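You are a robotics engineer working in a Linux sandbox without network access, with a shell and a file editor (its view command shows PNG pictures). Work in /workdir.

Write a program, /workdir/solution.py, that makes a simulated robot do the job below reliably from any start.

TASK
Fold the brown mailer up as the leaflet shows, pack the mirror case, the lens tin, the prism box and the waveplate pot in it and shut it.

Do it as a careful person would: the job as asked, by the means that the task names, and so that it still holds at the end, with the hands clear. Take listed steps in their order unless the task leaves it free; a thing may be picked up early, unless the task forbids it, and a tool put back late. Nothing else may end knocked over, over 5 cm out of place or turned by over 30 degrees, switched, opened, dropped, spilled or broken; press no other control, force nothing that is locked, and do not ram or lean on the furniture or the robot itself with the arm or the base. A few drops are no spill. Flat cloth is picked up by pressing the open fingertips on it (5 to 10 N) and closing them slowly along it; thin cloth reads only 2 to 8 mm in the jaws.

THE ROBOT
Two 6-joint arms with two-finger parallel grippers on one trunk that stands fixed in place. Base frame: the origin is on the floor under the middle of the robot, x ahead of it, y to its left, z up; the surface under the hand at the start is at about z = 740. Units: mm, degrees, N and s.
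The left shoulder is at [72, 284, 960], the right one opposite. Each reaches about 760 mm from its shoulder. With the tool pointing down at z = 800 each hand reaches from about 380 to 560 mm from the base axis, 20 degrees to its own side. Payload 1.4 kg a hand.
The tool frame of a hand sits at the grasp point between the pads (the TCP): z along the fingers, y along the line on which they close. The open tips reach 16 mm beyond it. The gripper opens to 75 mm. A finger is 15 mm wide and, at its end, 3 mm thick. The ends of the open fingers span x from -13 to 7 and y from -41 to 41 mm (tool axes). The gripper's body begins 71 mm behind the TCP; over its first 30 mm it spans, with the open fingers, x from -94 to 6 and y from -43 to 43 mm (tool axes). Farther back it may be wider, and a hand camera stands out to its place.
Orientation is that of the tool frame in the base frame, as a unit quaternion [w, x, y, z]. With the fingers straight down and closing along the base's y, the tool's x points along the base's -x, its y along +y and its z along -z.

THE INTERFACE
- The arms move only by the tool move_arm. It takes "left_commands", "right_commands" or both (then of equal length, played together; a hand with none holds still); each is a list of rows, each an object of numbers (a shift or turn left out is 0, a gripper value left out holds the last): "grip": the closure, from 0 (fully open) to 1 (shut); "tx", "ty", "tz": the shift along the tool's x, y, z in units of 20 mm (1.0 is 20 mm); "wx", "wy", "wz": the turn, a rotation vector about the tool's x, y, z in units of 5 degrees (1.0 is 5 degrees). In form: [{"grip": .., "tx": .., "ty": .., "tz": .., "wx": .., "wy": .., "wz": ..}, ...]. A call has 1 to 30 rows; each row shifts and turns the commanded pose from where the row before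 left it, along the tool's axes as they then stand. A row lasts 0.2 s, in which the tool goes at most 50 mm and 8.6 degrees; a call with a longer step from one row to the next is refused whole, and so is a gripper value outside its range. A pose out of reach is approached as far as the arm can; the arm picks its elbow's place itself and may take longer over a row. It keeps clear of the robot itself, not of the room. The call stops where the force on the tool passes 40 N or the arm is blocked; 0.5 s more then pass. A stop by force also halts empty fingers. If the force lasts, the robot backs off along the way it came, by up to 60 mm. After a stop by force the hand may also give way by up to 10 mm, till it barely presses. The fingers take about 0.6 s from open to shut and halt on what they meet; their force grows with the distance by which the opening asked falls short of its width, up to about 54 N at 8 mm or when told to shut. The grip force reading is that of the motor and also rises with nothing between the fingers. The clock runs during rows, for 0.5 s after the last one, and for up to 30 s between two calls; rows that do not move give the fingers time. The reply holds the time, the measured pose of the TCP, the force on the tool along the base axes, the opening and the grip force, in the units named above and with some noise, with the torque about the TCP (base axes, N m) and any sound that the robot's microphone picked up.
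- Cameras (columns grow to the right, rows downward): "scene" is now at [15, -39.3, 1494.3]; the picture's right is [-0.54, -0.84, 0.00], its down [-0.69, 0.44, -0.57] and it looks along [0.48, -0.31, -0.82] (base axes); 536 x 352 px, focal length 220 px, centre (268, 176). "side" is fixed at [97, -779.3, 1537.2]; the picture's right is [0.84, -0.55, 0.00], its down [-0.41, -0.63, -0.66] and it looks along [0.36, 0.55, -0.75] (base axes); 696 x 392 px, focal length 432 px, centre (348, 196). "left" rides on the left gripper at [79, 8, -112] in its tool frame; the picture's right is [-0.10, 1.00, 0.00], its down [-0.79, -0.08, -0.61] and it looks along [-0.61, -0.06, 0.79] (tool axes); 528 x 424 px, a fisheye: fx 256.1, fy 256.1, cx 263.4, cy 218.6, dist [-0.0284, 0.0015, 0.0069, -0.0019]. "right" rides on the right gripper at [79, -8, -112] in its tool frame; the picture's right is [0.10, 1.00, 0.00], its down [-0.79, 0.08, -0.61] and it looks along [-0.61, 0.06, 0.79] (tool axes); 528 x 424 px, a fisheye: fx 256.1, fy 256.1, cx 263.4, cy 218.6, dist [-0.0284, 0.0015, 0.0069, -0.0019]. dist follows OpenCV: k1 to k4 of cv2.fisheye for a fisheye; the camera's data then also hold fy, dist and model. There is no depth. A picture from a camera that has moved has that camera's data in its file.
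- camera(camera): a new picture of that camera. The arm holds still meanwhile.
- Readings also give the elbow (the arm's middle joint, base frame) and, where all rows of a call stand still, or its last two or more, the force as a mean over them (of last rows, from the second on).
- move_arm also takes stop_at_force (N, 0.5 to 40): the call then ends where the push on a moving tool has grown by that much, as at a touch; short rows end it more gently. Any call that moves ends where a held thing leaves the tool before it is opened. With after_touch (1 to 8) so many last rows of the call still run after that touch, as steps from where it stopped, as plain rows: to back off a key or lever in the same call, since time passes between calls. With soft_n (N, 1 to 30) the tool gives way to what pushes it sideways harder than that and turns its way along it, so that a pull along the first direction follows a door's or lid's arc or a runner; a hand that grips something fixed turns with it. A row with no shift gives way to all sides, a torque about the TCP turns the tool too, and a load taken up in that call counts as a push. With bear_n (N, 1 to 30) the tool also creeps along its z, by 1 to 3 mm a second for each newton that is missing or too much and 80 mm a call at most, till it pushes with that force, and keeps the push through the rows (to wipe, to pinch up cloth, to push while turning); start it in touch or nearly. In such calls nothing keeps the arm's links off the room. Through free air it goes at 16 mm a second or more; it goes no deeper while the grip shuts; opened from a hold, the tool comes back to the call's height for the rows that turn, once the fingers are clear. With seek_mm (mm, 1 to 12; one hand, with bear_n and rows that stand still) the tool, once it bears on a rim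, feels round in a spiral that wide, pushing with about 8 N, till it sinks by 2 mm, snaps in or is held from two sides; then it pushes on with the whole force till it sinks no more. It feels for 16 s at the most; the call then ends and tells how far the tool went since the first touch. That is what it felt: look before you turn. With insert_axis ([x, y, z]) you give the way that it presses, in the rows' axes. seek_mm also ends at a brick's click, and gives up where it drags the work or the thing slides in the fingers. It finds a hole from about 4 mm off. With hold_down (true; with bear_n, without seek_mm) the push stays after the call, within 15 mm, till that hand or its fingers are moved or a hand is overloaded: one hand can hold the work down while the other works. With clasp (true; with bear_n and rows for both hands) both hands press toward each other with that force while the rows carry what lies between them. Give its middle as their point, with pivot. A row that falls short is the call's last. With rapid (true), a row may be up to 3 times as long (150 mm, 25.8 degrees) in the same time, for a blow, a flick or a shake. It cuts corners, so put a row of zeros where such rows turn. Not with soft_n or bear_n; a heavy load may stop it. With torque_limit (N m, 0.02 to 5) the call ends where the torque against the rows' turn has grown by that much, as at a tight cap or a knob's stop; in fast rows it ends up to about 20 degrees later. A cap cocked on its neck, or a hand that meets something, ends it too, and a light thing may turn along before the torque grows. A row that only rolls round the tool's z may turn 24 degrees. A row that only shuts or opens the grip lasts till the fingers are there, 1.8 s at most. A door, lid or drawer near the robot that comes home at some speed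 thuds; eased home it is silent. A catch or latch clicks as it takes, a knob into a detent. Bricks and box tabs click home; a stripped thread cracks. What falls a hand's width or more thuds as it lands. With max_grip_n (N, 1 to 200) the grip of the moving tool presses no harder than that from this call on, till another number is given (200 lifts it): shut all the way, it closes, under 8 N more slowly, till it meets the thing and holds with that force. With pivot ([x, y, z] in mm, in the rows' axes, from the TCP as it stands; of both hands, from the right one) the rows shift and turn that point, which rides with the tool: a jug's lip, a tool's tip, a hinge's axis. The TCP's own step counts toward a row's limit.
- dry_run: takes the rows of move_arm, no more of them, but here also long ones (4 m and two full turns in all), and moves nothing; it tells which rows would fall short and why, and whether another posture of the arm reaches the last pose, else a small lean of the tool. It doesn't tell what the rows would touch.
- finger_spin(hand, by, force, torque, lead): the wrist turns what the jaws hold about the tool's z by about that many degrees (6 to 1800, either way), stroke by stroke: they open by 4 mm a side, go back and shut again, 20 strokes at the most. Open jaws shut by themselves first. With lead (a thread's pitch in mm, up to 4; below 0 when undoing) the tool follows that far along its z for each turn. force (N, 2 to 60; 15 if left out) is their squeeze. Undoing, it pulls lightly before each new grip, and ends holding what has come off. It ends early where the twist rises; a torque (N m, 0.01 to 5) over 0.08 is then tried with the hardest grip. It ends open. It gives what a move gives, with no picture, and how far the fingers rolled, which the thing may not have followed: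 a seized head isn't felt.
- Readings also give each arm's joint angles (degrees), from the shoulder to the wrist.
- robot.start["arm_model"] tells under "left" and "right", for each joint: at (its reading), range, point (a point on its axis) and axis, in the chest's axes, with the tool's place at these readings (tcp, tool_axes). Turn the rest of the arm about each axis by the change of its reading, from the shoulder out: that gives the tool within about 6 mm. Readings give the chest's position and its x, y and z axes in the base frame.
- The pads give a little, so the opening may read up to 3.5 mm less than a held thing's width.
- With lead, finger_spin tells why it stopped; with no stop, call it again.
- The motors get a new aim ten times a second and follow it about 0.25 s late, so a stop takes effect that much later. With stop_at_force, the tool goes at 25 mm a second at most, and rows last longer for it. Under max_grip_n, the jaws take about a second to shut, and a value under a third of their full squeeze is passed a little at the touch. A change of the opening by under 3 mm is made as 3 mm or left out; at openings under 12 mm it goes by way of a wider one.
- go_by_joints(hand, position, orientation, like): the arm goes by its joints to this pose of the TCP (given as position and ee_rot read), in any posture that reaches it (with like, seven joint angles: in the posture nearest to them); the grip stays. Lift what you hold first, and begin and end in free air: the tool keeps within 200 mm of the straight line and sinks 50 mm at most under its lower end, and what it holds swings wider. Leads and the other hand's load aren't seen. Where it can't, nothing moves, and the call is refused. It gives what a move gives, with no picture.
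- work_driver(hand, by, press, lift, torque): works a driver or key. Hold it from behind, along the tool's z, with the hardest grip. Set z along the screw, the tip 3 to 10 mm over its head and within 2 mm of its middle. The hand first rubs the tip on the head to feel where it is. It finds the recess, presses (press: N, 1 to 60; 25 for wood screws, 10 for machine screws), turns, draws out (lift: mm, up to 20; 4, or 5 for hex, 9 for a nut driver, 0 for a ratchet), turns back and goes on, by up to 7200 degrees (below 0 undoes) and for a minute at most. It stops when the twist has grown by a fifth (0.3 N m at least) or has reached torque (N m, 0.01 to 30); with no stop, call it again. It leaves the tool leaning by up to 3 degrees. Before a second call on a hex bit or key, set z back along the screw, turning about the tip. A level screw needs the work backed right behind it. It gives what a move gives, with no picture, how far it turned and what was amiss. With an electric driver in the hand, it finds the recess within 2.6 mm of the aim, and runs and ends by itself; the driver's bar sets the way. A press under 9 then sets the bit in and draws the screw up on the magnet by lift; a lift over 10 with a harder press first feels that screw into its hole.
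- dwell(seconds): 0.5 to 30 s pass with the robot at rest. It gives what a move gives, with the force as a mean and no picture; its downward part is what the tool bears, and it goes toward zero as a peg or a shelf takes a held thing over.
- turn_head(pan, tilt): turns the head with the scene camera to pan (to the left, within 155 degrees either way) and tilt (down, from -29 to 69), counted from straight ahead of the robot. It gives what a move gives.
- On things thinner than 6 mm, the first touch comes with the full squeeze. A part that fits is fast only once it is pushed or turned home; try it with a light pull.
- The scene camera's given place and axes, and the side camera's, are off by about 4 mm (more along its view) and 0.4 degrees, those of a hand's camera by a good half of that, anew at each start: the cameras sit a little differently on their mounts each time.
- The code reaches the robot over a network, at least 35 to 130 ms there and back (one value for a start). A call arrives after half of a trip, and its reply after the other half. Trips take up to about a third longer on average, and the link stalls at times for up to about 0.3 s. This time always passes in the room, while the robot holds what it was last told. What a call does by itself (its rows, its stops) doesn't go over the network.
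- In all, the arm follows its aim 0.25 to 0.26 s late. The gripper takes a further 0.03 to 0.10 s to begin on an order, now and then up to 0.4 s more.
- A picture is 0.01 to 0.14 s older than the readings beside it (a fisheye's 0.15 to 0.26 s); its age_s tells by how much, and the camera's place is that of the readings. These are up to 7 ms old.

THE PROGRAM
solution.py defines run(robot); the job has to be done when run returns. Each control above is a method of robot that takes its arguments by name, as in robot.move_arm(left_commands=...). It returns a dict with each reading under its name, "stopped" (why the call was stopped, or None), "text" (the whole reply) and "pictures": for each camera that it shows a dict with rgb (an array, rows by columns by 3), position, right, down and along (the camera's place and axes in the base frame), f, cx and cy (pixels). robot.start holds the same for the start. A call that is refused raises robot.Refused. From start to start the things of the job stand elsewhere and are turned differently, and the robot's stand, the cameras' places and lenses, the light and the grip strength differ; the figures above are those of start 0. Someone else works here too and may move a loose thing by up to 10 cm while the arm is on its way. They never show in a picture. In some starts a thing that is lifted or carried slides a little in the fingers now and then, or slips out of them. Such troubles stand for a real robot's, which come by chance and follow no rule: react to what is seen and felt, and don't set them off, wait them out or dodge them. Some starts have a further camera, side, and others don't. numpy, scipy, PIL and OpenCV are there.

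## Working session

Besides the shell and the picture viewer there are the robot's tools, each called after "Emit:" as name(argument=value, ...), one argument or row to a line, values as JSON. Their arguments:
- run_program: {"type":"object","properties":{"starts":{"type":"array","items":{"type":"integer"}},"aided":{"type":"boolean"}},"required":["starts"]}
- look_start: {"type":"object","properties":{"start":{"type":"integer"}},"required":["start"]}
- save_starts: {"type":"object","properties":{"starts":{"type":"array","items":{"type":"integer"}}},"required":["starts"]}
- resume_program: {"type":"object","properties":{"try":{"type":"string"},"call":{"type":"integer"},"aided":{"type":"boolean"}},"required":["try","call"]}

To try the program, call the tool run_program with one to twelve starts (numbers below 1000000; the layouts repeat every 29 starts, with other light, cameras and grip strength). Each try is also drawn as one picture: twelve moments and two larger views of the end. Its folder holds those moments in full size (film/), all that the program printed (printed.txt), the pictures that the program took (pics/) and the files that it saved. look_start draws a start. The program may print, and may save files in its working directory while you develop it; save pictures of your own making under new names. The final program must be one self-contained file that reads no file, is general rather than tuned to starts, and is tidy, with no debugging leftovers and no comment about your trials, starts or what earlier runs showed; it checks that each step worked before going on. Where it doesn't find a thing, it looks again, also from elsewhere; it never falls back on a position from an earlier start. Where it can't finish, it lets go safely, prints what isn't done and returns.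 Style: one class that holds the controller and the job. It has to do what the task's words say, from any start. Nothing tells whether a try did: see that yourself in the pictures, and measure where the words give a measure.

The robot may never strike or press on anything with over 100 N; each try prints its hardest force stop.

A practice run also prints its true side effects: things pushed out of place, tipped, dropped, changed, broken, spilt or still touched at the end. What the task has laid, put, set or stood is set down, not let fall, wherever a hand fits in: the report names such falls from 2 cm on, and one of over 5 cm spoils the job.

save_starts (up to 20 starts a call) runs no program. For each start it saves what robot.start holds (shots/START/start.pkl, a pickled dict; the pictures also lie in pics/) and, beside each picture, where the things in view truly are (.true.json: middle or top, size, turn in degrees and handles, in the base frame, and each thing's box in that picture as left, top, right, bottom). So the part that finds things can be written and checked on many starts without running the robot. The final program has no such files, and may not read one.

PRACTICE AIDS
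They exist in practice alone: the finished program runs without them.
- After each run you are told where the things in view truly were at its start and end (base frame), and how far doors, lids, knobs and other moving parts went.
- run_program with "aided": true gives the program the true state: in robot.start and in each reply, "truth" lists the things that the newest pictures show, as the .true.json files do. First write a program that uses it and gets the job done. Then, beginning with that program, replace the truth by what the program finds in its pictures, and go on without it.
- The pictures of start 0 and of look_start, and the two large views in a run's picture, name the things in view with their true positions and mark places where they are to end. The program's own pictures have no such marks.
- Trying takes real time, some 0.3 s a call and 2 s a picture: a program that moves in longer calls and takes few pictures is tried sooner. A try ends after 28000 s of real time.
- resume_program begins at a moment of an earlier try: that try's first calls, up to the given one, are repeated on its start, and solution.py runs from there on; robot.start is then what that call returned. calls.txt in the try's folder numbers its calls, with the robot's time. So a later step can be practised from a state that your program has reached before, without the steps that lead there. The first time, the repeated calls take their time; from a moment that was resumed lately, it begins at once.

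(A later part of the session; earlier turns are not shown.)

```bash
cd /workdir && wc -l src/*.py dev/devx.py && cat src/a_head.py src/b_arm.py
```

```text
   313 src/a_head.py
   412 src/b_arm.py
   399 src/c_fold.py
   146 src/d_see.py
   288 src/e_things.py
   227 src/f_job.py
    78 dev/devx.py
  1863 total
"""Folds a roll-end mailer from its flat blank, packs four things in it and shuts it.

Units are mm, degrees and N. The mailer frame has its origin on the table under the middle
of the mailer's floor, +Y toward the lid, +X to the right of that and +Z up.
"""
import re
from contextlib import suppress
from itertools import product
from types import SimpleNamespace

import cv2
import numpy as np
from scipy.ndimage import gaussian_filter1d
from scipy.optimize import least_squares
from scipy.spatial.transform import Rotation

HANDS = ('left', 'right')
SIDE = {'left': -1, 'right': 1}
OTHER = {'left': 'right', 'right': 'left'}
TRIES = 4                 # how often a step is tried
TABLE = 740.0
CARD = 3.0
TIP = 16.0
WORLD = np.eye(4)
# Boxes round the robot's trunk and the feet of its arms, and the trunk's top edge.
TRUNK = np.array([[(-200, -425, 0), (157, 425, 855)], [(0, 240, 0), (120, 360, 965)], [(0, -360, 0), (120, -240, 965)]])
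TRUNK_EDGE = np.array([165, 0, 895])
MAP_LOW, MAP_SIZE, MAP_STEP = np.array([100., -800.]), (800, 1600), 4.     # the map of the table

JOINTS = [0, 1, 3, 4, 5, 6]                                  # the readings that are real joints
PLAY = np.array([.18, .6, .35, .38, .3, .33])                # how far friction leaves each joint behind
STIFFNESS = np.array([72., 72., 72., 9., 9., 9.]) * 1000     # N mm per radian
FLEX = .11                                                   # what the links add to the motors' give
# Errors of an arm's readings: joint zeros, tilt of its foot, sag of two joints, seat of its camera, shift of its foot.
ERROR_MEAN = np.r_[0, -.2, .5, 0, 0, 0, 0, -.3, .1, .62, np.zeros(9)]
ERROR_SPREAD = np.r_[.6, .7, .6, 4.5, 3, 3.5, .5, .5, .08, .1, 2.5, 2.5, 3., .3, .3, .3, 30, 30, 30]
AHEAD = np.array([0., 5, 98, 77, 90, 0])                     # the posture in which the tool's place reads true

# The mailer's panels: the panel each hangs on, a point of the crease, the crease's axis and the corners.
PANELS = {
    'floor': (None, None, None, [(-108.2, -66.4), (108.2, -66.4), (108.2, 66.4), (-108.2, 66.4)]),
    'front wall': ('floor', (0, -66.4), (-1, 0), [(-104.8, -129), (104.8, -129), (104.8, -66.4), (-104.8, -66.4)]),
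    'back wall': ('floor', (0, 66.4), (1, 0), [(-104.8, 66.4), (104.8, 66.4), (104.8, 129), (-104.8, 129)]),
    'lid': ('back wall', (0, 129), (1, 0), [(-96.6, 129), (96.6, 129), (96.6, 258.6), (-96.6, 258.6)]),
    'tuck flap': ('lid', (0, 258.6), (1, 0), [(-92.3, 258.6), (92.3, 258.6), (91.8, 302), (87, 311), (77, 315.6),
                                              (-77, 315.6), (-87, 311), (-91.8, 302)]),
}
SIDE_PANELS = {
    'front ear': ('front wall', [(104.8, -69.5), (104.8, -127.2), (142, -124.8), (167, -111.3), (167, -69.5)]),
    'back ear': ('back wall', [(104.8, 69.5), (104.8, 127.2), (142, 124.8), (167, 111.3), (167, 69.5)]),
    'outer wall': ('floor', [(108.2, -68), (108.2, 68), (171.2, 68), (171.2, -68)]),
    'wall top': ('outer wall', [(171.2, -63.6), (171.2, 63.6), (178, 63.6), (178, -63.6)]),
    'inner wall': ('wall top', [(178, -63.4), (178, 63.4), (238.8, 60.7), (238.8, -60.7)]),
    'wing': ('lid', [(96.6, 131), (96.6, 252.5), (150.7, 233.5), (150.7, 186.7), (134.8, 158.5), (117, 139.3)]),
}
PANELS.update({f'{hand} {name}': (parent if parent in PANELS else f'{hand} {parent}', (side * corners[0][0], 0),
                                  (0, -side), np.multiply(corners, (side, 1)))
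               for hand, side in SIDE.items() for name, (parent, corners) in SIDE_PANELS.items()})
MIDDLE = (0, 60, 0)       # the middle of the flat blank
# The lies [x, y, yaw] at which the mailer is worked on: sideways, by the hand at its front, and with the lid at the back.
SIDEWAYS = {'right': np.array([395., -40., -12.]), 'left': np.array([395., 40., 192.])}
UPRIGHT = np.array([380., 0., -90.])
# Views of the flat blank for the left hand: x, y, z, heading, lean ahead and lean outward.
FIRST_VIEWS = [(310, 150, 884, 0, 10, 0), (330, 100, 834, -75, 0, 0), (310, 120, 810, -20, -15, 0), (400, 120, 840, -30, 0, 25)]
SECOND_VIEWS = [(330, 60, 830, -75, 0, 0), (370, 170, 820, -15, -5, 40), (400, 20, 860, -90, 0, 25), (300, 40, 830, 0, -15, 0)]

# The things: length, width, whether round, colour against the table's, and the size of the white label.
THINGS = {
    'prism box': (58, 40, False, (1.05, .3, .25), (48, 31)),
    'waveplate pot': (42, 42, True, (1.45, 1.45, 1.45), (28, 28)),
    'mirror case': (52, 52, False, (.3, .55, 1.1), (41, 41)),
    'lens tin': (48, 48, True, (1.05, 1.05, 1.15), (33, 33)),
}
HEIGHT = 18.
SHADE = 9.                # what changes more slowly than over this length is taken for shade
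PITCHES = (15, 25, 0, 35, 45, -15, -28, -36)    # how a hand may lean to shift a thing, the best first
# Where each thing is lowered into the mailer (X, Y), to which Y it is then eased, and the hand's pitch.
SLOTS = {
    'prism box': (-26, 23, 29, 35),
    'waveplate pot': (26, 27, 33, 35),
    'mirror case': (33, -26, -23, 19),
    'lens tin': (-34, -28, -26, 19),
}

# Views of the table for the left hand, when a thing is missing: x, y, z and heading.
SEARCH_VIEWS = [(310, 130, 900, 60), (310, 400, 900, -80), (420, 420, 900, 20), (450, 200, 900, 0)]

# Cut edges of the right half of the flat blank, anticlockwise.
OUTLINE = [
    [(11, -129), (104, -129)],
    [(106, -127.2), (142, -124.8), (167, -111.3), (167, -73)],
    [(180, -63.4), (238.8, -60.7), (238.8, -48)],
    [(238.8, -22), (238.8, 22)],
    [(238.8, 48), (238.8, 60.7), (180, 63.4)],
    [(167, 73), (167, 111.3), (142, 124.8), (115, 126.7)],
    [(117, 139.3), (134.8, 158.5), (150.7, 186.7), (150.7, 233.5), (98, 252)],
    [(92.3, 262), (91.8, 300)],
    [(77, 315.6), (0, 315.6)],
]


def pose(place=(0, 0, 0), axes=np.eye(3)):
    matrix = np.eye(4)
    matrix[:3, :3], matrix[:3, 3] = axes, place
    return matrix


def turn(x=0., y=0., z=0.):
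    """The rotation matrix of a rotation vector in degrees."""
    return cv2.Rodrigues(np.radians(np.array([x, y, z], float)))[0]


def turn_of(axes):
    """The rotation vector, in degrees, of a rotation matrix."""
    return np.degrees(Rotation.from_matrix(axes[:3, :3]).as_rotvec())


def shift(values):
    """The pose of three shifts and a rotation vector."""
    return pose(values[:3], turn(*values[3:]))


def flat(x, y, yaw):
    """The frame of something that lies on the table."""
    return pose((x, y, TABLE), turn(z=yaw))


def yaw_of(frame):
    return np.degrees(np.arctan2(frame[1, 0], frame[0, 0]))


def wrap(angle, period=360):
    return (angle + period / 2) % period - period / 2


def inverse(frame):
    return pose(-frame[:3, :3].T @ frame[:3, 3], frame[:3, :3].T)


def apply(frame, points):
    return np.asarray(points, float) @ frame[:3, :3].T + frame[:3, 3]


def unit(vector):
    vector = np.asarray(vector, float)
    return vector / (np.linalg.norm(vector, axis=-1, keepdims=True) + 1e-12)


def polar(angle):
    return np.array([np.cos(np.radians(angle)), np.sin(np.radians(angle))])


def lean(heading, x=0., y=0.):
    """Tool axes: fingers down, the gripper's body toward the heading, then leant toward x and y."""
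    return turn(-y, x) @ turn(z=heading) @ np.diag([-1., 1., -1.])


def aim(point, axes, force=(0, 0, 0), width=None, finger=0.):
    """A waypoint: a fingertip at a point, pushing with a force. finger is the tip's y on the tool."""
    place = np.asarray(point, float) - axes @ (0, finger, TIP)
    return SimpleNamespace(pose=pose(place, axes), force=np.asarray(force, float), width=width)


def blend(first, second, share):
    """The waypoint part of the way from one waypoint to another."""
    a, b = first.pose, second.pose
    axes = a[:3, :3] @ turn(*share * turn_of(inverse(a) @ b))
    tips = apply(a, (0, 0, TIP)) * (1 - share) + apply(b, (0, 0, TIP)) * share
    return aim(tips, axes, first.force * (1 - share) + second.force * share,
               first.width * (1 - share) + second.width * share)


def swept(hinge, axis, angle, radius, behind=0.):
    """A point on a panel that has turned up about a hinge, or behind it, and the panel's normal there.

    axis is the level direction in which the panel points at an angle of zero.
    """
    (cos, sin), axis, up = polar(angle), np.asarray(axis, float), np.array([0, 0, 1.])
    along, normal = cos * axis + sin * up, cos * up - sin * axis
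    return hinge + radius * along - behind * normal, normal, along


def camera_pose(picture):
    axes = np.array([picture['right'], picture['down'], picture['along']]).T
    return pose(picture['position'], Rotation.from_matrix(axes).as_matrix())


def project(picture, camera, points):
    """The pixels of points, which are given in the same frame as the camera's pose."""
    seen = (points - camera[:3, 3]) @ camera[:3, :3]
    if picture.get('model') == 'fisheye':
        radius = np.hypot(seen[..., 0], seen[..., 1]) + 1e-9
        angle = np.arctan2(radius, seen[..., 2])
        bent = angle * np.polyval([*picture['dist'][::-1], 1], angle ** 2)
        scale = np.where(angle < 1.4, bent / radius, 1e3)
    else:
        scale = 1 / np.maximum(seen[..., 2], 1e-3)
    focal = (picture['f'], picture.get('fy', picture['f']))
    return seen[..., :2] * scale[..., None] * focal + (picture['cx'], picture['cy'])


def rays(picture, camera, pixels):
    """The directions in which a camera sees these pixels."""
    focal = (picture['f'], picture.get('fy', picture['f']))
    plane = (np.asarray(pixels, float) - (picture['cx'], picture['cy'])) / focal
    depth = np.ones(plane.shape[:-1])
    if picture.get('model') == 'fisheye':
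        angle = bent = np.linalg.norm(plane, axis=-1) + 1e-9
        for _ in range(5):
            angle = bent / np.polyval([*picture['dist'][::-1], 1], angle ** 2)
        depth = bent / np.tan(angle)
    return unit(np.concatenate([plane, depth[..., None]], -1)) @ camera[:3, :3].T


def on_level(picture, camera, pixels, height):
    """Where the rays of these pixels meet a level plane."""
    directions = rays(picture, camera, pixels)
    return camera[:3, 3] + directions * (height - camera[2, 3]) / np.minimum(directions[..., 2:], -1e-3)


def top_view(picture, camera, low, size, step, level=TABLE):
    """The picture laid onto a level plane, in square pixels from a low corner on: columns along x, rows along y."""
    x, y = np.meshgrid(*[start + step * np.arange(int(length / step)) for start, length in zip(low, size)])
    pixels = project(picture, camera, np.stack([x, y, np.full(x.shape, level)], -1))
    image = cv2.remap(picture['rgb'].astype(np.float32), np.clip(pixels, -9, 9999).astype(np.float32), None, cv2.INTER_CUBIC)
    return np.maximum(image, 0) + 4


def cast(camera, points, level=TABLE):
    """Where a camera sees these points against a level plane."""
    eye = camera[:3, 3]
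    return eye[:2] + (points[..., :2] - eye[:2]) * (eye[2] - level) / (eye[2] - points[..., 2:])


def fill(image, corners, value=1):
    """Paints the convex hull of corners given in pixels."""
    cv2.fillConvexPoly(image, cv2.convexHull(np.round(np.multiply(corners, 16)).astype(np.int32)), value, shift=4)


def blur(image, sigma):
    return cv2.GaussianBlur(image.astype(np.float32), (0, 0), sigma)


def grow(mask, radius):
    return cv2.distanceTransform((~mask).astype(np.uint8), cv2.DIST_L2, 5) <= radius


def footprint(name, place=(0, 0, 0), margin=0.):
    """Points round a thing that lies at a place [x, y, yaw]."""
    length, width, is_round = THINGS[name][:3]
    if is_round:
        points = (length / 2 + margin) * polar(np.arange(0, 360, 15)).T
    else:
        points = np.array([(1, 1), (-1, 1), (-1, -1), (1, -1)]) * (length / 2 + margin, width / 2 + margin)
    return points @ turn(z=place[2])[:2, :2].T + place[:2]


def thing_template(name, yaw, drift, step):
    """How a thing looks in a top view at the level of its top, as logarithms. Its foot lies off by drift."""
    colour, label = THINGS[name][3:]
    size = int(80 / step) | 1
    image = np.ones((size * 4, size * 4, 3), np.float32)
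    top = footprint(name, (0, 0, yaw))
    label = np.array([(1, 1), (-1, 1), (-1, -1), (1, -1)]) * label / 2 @ turn(z=yaw)[:2, :2].T
    for corners, paint in ((np.r_[top, top + drift], np.minimum(colour, 1.15) * .62), (top, colour),
                           (label, [1.45] * 3), (label * .7, [1.15] * 3)):
        fill(image, corners * 4 / step + size * 2 - .5, np.array(paint, float).tolist())
    image = np.log(blur(cv2.resize(image, (size, size), interpolation=cv2.INTER_AREA), 1))
    return image - blur(image, SHADE / step)


def creases(**values):
    """Values by the names of the panels."""
    return {name.replace('_', ' '): value for name, value in values.items()}


def panel_frames(angles):
    """Where each panel of the flat blank has got to, in the mailer frame, with the creases at these angles."""
    frames = {}
    for name, (parent, crease, axis, _) in PANELS.items():
        frames[name] = frames.get(parent, WORLD)
        if angles.get(name):
            axes, point = turn(*np.multiply(axis, angles[name])), np.array([*crease, CARD / 2])
            frames[name] = frames[parent] @ pose(point - axes @ point, axes)
    return frames


def panel_corners(angles):
    """The corners of both faces of each panel."""
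    return [apply(frame, [(x, y, z) for x, y in PANELS[name][3] for z in (0, CARD)])
            for name, frame in panel_frames(angles).items()]


def panel_distances(angles, points):
    """How far points are from the nearest panel."""
    distances = []
    for name, frame in panel_frames(angles).items():
        local, outline = apply(inverse(frame), points), np.array(PANELS[name][3])
        distances.append(np.linalg.norm(local - np.clip(local, (*outline.min(0), 0), (*outline.max(0), CARD)), axis=-1))
    return np.min(distances, 0)


def outline_points(step=4):
    """Points on the top of the flat blank's cut edges, and the edges' outward normals."""
    points, normals = [], []
    for line in OUTLINE:
        for a, b in zip(np.array(line[:-1], float), np.array(line[1:], float)):
            length, along = np.linalg.norm(b - a), unit(b - a)
            for distance in np.linspace(3, length - 3, int((length - 6) / step) + 1):
                points.append([*(a + distance * along), CARD])
                normals.append([along[1], -along[0], 0])
    return [np.r_[half, np.multiply(half, (-1, 1, 1))] for half in (points, normals)]


class MailerPacker:
    """Drives the two arms and does the job. A step that cannot be done raises a RuntimeError."""

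    def __init__(self, robot):
        self.robot = robot
        self.now = robot.start
        self.arms = {hand: self.new_arm(hand) for hand in HANDS}
        self.mailer = flat(420, 0, 0)   # the mailer frame in the base frame
        self.angles = {}          # how far the mailer's creases are folded
< truncated lines 333-495 >
... {hand} hand cannot reach {step.pose[:3, 3].round()}')
                    steps[hand].append((joints, step.force, step.width))
        self.send({hand: [self.command(hand, *step) for step in route[1:] + route[-1:] * still]
                   for hand, route in steps.items()})

    def spheres(self, hand, joints):
        """Spheres [x, y, z, radius] that together hold an arm at these joints."""
        tool, points, directions = self.true_chain(hand, joints)
        half = self.arms[hand].width / 2
        housing = points[4] + 64 * directions[4] * np.sign(directions[4] @ (points[4] - points[5]))
        wrist, palm, camera, bracket, *fingers = apply(tool, [
            (-44, 0, -200), (-44, 0, -95), (84, 0, -116), (0, 0, -120),
            (-30, -half - 10, -60), (-30, half + 10, -60), (0, -half, 8), (0, half, 8)])
        links = [(points[1], 42, points[2], 42), (points[2], 42, points[3], 42), (points[3], 42, housing, 40),
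                 (points[4], 40, points[5], 42), (points[5], 42, palm, 52), (camera, 22, bracket, 12),
                 (fingers[0], 36, fingers[2], 10), (fingers[1], 36, fingers[3], 10)]
        return np.concatenate([np.linspace((*a, first), (*b, second), 7) for a, first, b, second in links])

    def trunk_gap(self, hand, joints):
        """How far a hand's camera and palm keep from the trunk, as the robot itself reckons it."""
        points = apply(self.chain(hand, joints)[0], [(81, 0, -116), (-44, 0, -46)])
        return min((np.linalg.norm(points - np.clip(points, *box), axis=1) - (31, 89)).min() for box in TRUNK)

    def clearance(self, hand, postures, obstacle):
        """How far an arm keeps from the mailer, the things, the trunk and some spheres, in each of these postures."""
        spheres = np.array([self.spheres(hand, joints) for joints in postures])
        points = spheres[..., :3]
        apart = (np.linalg.norm(points[:, :, None] - obstacle[:, :3], axis=-1) - obstacle[:, 3]).min(-1)
        card = panel_distances(self.angles, apply(inverse(self.mailer), points))
        gaps = (np.min([apart, card, points[..., 2] - TABLE - HEIGHT], 0) - spheres[..., 3]).min(1)
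        return np.minimum(gaps, [self.trunk_gap(hand, joints) + 15 for joints in postures])

    def swing(self, goals, frame=None, still=0):
        """Takes hands by their joints to a waypoint each, and lifts the arms on the way as far as they need it."""
        routes, widths = {}, {}
        for hand, goal in goals.items():
            goal, start = self.in_base(goal, frame), self.arms[hand].joints
            end, miss = self.posture(hand, goal.pose)
            if miss > 6:
                raise RuntimeError(f'the {hand} hand cannot reach {goal.pose[:3, 3].round()}')
            other = self.spheres(OTHER[hand], self.arms[OTHER[hand]].joints)
            wanted, tried = min(25, self.clearance(hand, [start, end], other).min() - 3), []
            for lifts in sorted(product(range(0, 37, 12), repeat=2), key=sum):
                corners = [start, *(np.array([start, end]) - np.outer(lifts, np.eye(6)[1])), end]
                route = np.concatenate([np.linspace(a, b, int(np.ceil(np.abs(b - a).max() / 5)) + 1)[1:]
                                        for a, b in zip(corners, corners[1:])] + [[end]])
                tried.append((self.clearance(hand, route, other).min(), route))
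                if tried[-1][0] >= wanted:
                    break
            gap, routes[hand] = max(tried, key=lambda entry: entry[0])
            widths[hand] = self.arms[hand].width if goal.width is None else goal.width
            self.remark(gap < 8, f'swing {hand} gap {gap:.0f} wanted {wanted:.0f} lifts {lifts}')
        rows = max(map(len, routes.values())) + still
        self.send({hand: [self.command(hand, route[min(row, len(route) - 1)], np.zeros(3), widths[hand])
                          for row in range(rows)] for hand, route in routes.items()})

    def command(self, hand, joints, force, width):
        """The pose to ask for, so that the soft arm reaches these joints and pushes with this force."""
        arm = self.arms[hand]
        before = arm.command
        tool, points, directions = self.chain(hand, joints)
        torques = (np.cross(apply(tool, (0, 0, TIP)) - points, force) * directions).sum(1)
        arm.slack = np.clip(arm.slack + (joints - arm.joints) / .05, -1, 1)
        asked = joints + arm.slack * PLAY + np.degrees(torques / STIFFNESS)
        arm.command = self.chain(hand, np.clip(asked, *(arm.limits + (.3, -.3)).T))[0]
        arm.joints, arm.force, arm.width = joints, force, width
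        return before, arm.command, width

    def send(self, commands):
        """Plays commands in as many rows and calls as they take.

        Card that springs out of the jaws stops a call as if something were lost, and the rest is sent again.
        """
        commands = {hand: list(route) for hand, route in commands.items()}
        while commands[next(iter(commands))]:
            rows, owners = {hand: [] for hand in commands}, []
            for index, together in enumerate(zip(*commands.values())):
                changes = [inverse(before) @ after for before, after, _ in together]
                parts = int(max(max(np.linalg.norm(change[:3, 3]) / 48, np.linalg.norm(turn_of(change)) / 8.3)
                                for change in changes)) + 1
                if len(owners) + parts > 30:
                    break
                owners += [index] * parts
                for hand, change, (_, _, width) in zip(commands, changes, together):
                    spin = turn_of(change) / parts
                    for part in range(parts):
                        values = np.r_[turn(*-part * spin) @ change[:3, 3] / parts / 20, spin / 5,
                                       np.clip(1 - width / 75, 0, 1)]
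                        rows[hand].append(dict(zip(('tx', 'ty', 'tz', 'wx', 'wy', 'wz', 'grip'), values.tolist())))
            reply = self.call('move_arm', **{hand + '_commands': part for hand, part in rows.items()})
            lost = re.search(r'row (\d+).*left the tool', reply['stopped'] or '')
            if (reply['stopped'] and (self.carrying or not lost)) or any('out of reach' in key for key in reply):
                for hand in HANDS:
                    self.resync(hand)
                raise RuntimeError(reply['stopped'] or 'a pose is out of reach')
            done = owners[min(int(lost[1]), len(owners)) - 1] if lost else owners[-1] + 1
            for hand, route in commands.items():
                del route[:done]
                if lost:
                    route[0] = (self.read_tool(hand), *route[0][1:])
            if lost and len(commands) == 1:
                idle = OTHER[hand]
                self.send({idle: [(self.read_tool(idle), self.arms[idle].command, self.arms[idle].width)]})

    def guide(self, paths, axes, frame=None, **pace):
        """Goes through waypoints one by one, and makes up along these axes for what the soft arms are off at each."""
        frame = self.work() if frame is None else frame
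        offsets = {hand: np.zeros(3) for hand in paths}
        for points in zip(*paths.values()):
            for _ in range(2):
                self.move({hand: [SimpleNamespace(pose=pose(offsets[hand]) @ point.pose, force=point.force, width=point.width)]
                           for hand, point in zip(paths, points)}, frame, **pace)
                misses = [(apply(point.pose, (0, 0, TIP)) - apply(inverse(frame) @ self.tool(hand), (0, 0, TIP))) * axes
                          for hand, point in zip(paths, points)]
                for hand, miss in zip(paths, misses):
                    offsets[hand] = np.clip(offsets[hand] + .7 * miss, -12, 12)
                if np.abs(misses).max() < 4:
                    break
            self.note('guide %s' % offsets[hand].round(), *paths)

    def reaches(self, hand, waypoint, frame=WORLD):
        """Whether a hand gets to a waypoint with ease, and keeps clear of the robot there."""
        target = frame @ waypoint.pose
        joints, miss = self.posture(hand, target)
        low, high = self.safe_range(hand)
        wrist = apply(target, (-44, 0, -250)) - self.arms[hand].points[0]
        return (miss < .5 and (joints > low + 3).all() and (joints < high - 3).all()
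                and np.hypot(*wrist[:2]) > 190 and self.trunk_gap(hand, joints) > 4)

    def skirt(self, hand, waypoint):
        """Moves a waypoint of the base frame ahead as far as it takes to keep the hand off the trunk."""
        while self.trunk_gap(hand, self.posture(hand, waypoint.pose)[0]) < 8 and waypoint.pose[0, 3] < 380:
            waypoint.pose[0, 3] += 4
        return waypoint

    def facing(self, hand, point):
        """The direction and the distance of a point from an arm's foot."""
        away = (np.asarray(point)[..., :2] - self.arms[hand].points[0][:2]).T
        return np.degrees(np.arctan2(away[1], away[0])).T, np.hypot(*away).T

    def home(self, *hands):
        """Takes hands that are in free air out to their sides, clear of the scene camera's view."""
        self.swing({hand: aim((240, -SIDE[hand] * 470, 970), lean(-SIDE[hand] * 30), width=75)
                    for hand in hands or HANDS}, WORLD)
        self.anchor(*hands or HANDS)

    def anchor(self, *hands):
        """Gives hands in free air their command anew as a pose, since it drifts over many relative steps."""
        for hand in hands:
            arm = self.arms[hand]
            x, y, z, w = Rotation.from_matrix(arm.command[:3, :3]).as_quat().tolist()
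            with suppress(RuntimeError):
                self.call('go_by_joints', hand=hand, position=arm.command[:3, 3].tolist(), orientation=[w, x, y, z],
                          like=self.now[hand + '_joint angles'])

    # ------------------------------------------------------------------ the flat blank

    def look(self, hand):
        """A picture from a hand's camera, with the camera's true pose in the base frame."""
        picture = self.call('camera', camera=hand)['pictures'][hand]
        picture['mount'] = inverse(self.read_tool(hand)) @ camera_pose(picture)
        picture['joints'] = self.read_joints(hand)
        return picture, self.tool(hand) @ picture['mount'] @ shift(self.arms[hand].errors[10:16])

    @staticmethod
    def card_edges(picture, camera, points, normals, reach):
        """Searches across the expected cut edges for the step from brown card to the table."""
        image = cv2.GaussianBlur(picture['rgb'].astype(np.float32), (0, 0), .6)
        pixels = project(picture, camera, points)
        along = unit(project(picture, camera, points + np.cross((0, 0, .5), normals)) - pixels)
        across = along[:, ::-1] * (1, -1)
        across *= np.sign((across * (project(picture, camera, points + normals / 2) - pixels)).sum(1))[:, None]
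        offsets = np.arange(-reach - 6, reach + 6.1, .5)
        line = pixels[:, None] + across[:, None] * offsets[:, None]
        profile = np.mean([cv2.remap(image, (line + side * along[:, None]).astype(np.float32), None,
                                     cv2.INTER_LINEAR) for side in (-1, 0, 1)], 0)
        smooth = gaussian_filter1d(profile, 1.5, axis=1) + 5
        inside, outside = smooth[:, 4:-20], smooth[:, 20:-4]
        warmth = outside[..., 0] / outside[..., 2]
        likely = ((inside[..., 0] / inside[..., 2] > 1.22 * warmth) & (inside[..., 0] > 45)
                  & (outside.mean(-1) > .55 * inside.mean(-1)))
        fall = -gaussian_filter1d(profile, 1.5, axis=1, order=1)[:, 12:-12]
        fall = (fall[..., 0] - .7 * np.median(warmth[likely] if likely.any() else 1) * fall[..., 2]) / inside[..., 0]
        each = np.arange(len(points))
        best = np.clip(np.where(likely, fall, 0).argmax(1), 1, fall.shape[1] - 2)
        before, peak, after = (fall[each, best + i] for i in (-1, 0, 1))
        found = likely[each, best] & (peak > .02) & (peak > before) & (peak > after)
        distance = offsets[12:-12][best] + .25 * (before - after) / np.minimum(before - 2 * peak + after, -1e-9)
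        return found, (pixels + across * distance[:, None])[found], across[found]

    def fit_blank(self, picture, camera, reaches=(25, 18, 10, 6, 4, 3, 3)):
        """Refines a camera's pose in the mailer frame on the flat blank's outline; counts the points that fit."""
        points, normals = outline_points()
        for reach in reaches:
            found, edges, across = self.card_edges(picture, camera, points, normals, reach)
            for _ in range(5):
                misses = [((project(picture, camera @ shift(change), points[found]) - edges) * across).sum(1)
                          for change in np.r_[np.zeros((1, 6)), .01 * np.eye(6)]]
                slopes = (np.array(misses[1:]) - misses[0]) / .01
                weighted = slopes / (1 + (misses[0] / max(.5, reach / 6)) ** 2)
                damping = np.diag([.01] * 3 + [.1] * 3)
                camera = camera @ shift(-np.linalg.solve(weighted @ slopes.T + damping, weighted @ misses[0]))
        return camera, int((np.abs(misses[0]) < .5).sum())

    def fit_arms(self):
        """Finds the arms' errors and the blank's places that explain all views of the blank."""
        def unpack(values):
            errors, lies = np.split(values, [2 * len(ERROR_MEAN)])
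            return dict(zip(HANDS, errors.reshape(2, -1))), lies.reshape(-1, 3)

        def misses(values):
            errors, lies = unpack(values)
            result = [((lies - self.lies) / (8, 8, .7)).ravel()]
            for hand in HANDS:
                off = self.true_chain(hand, AHEAD, errors[hand])[0] - self.chain(hand, AHEAD)[0]
                result += [(errors[hand] - ERROR_MEAN) / ERROR_SPREAD, off[:3, 3] / 2.5]
            for hand, lie, picture, camera in self.views:
                seen = flat(*lies[lie]) @ camera @ inverse(picture['mount'] @ shift(errors[hand][10:16]))
                change = inverse(seen) @ self.true_chain(hand, picture['joints'], errors[hand])[0]
                result.append(np.r_[change[:3, 3] / .6, turn_of(change) / .12])
            return np.concatenate(result)

        start = np.r_[self.arms['left'].errors, self.arms['right'].errors, np.ravel(self.lies)]
        fit = least_squares(misses, start, loss='soft_l1', f_scale=2.5, max_nfev=25, ftol=1e-4)
        errors, lies = unpack(fit.x)
        for hand in HANDS:
            self.arms[hand].errors = errors[hand]
        self.placed = flat(*lies[-1])
        return fit

    def view_blank(self, hand):
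        """Takes a view of the flat blank with a hand's camera and learns from it."""
        picture, camera = self.look(hand)
        camera, count = self.fit_blank(picture, inverse(self.mailer) @ camera)
        if count < 90:
            return False
        self.views.append((hand, len(self.lies) - 1, picture, camera))
        self.fit_arms()
        self.mailer = self.placed
        return True
```

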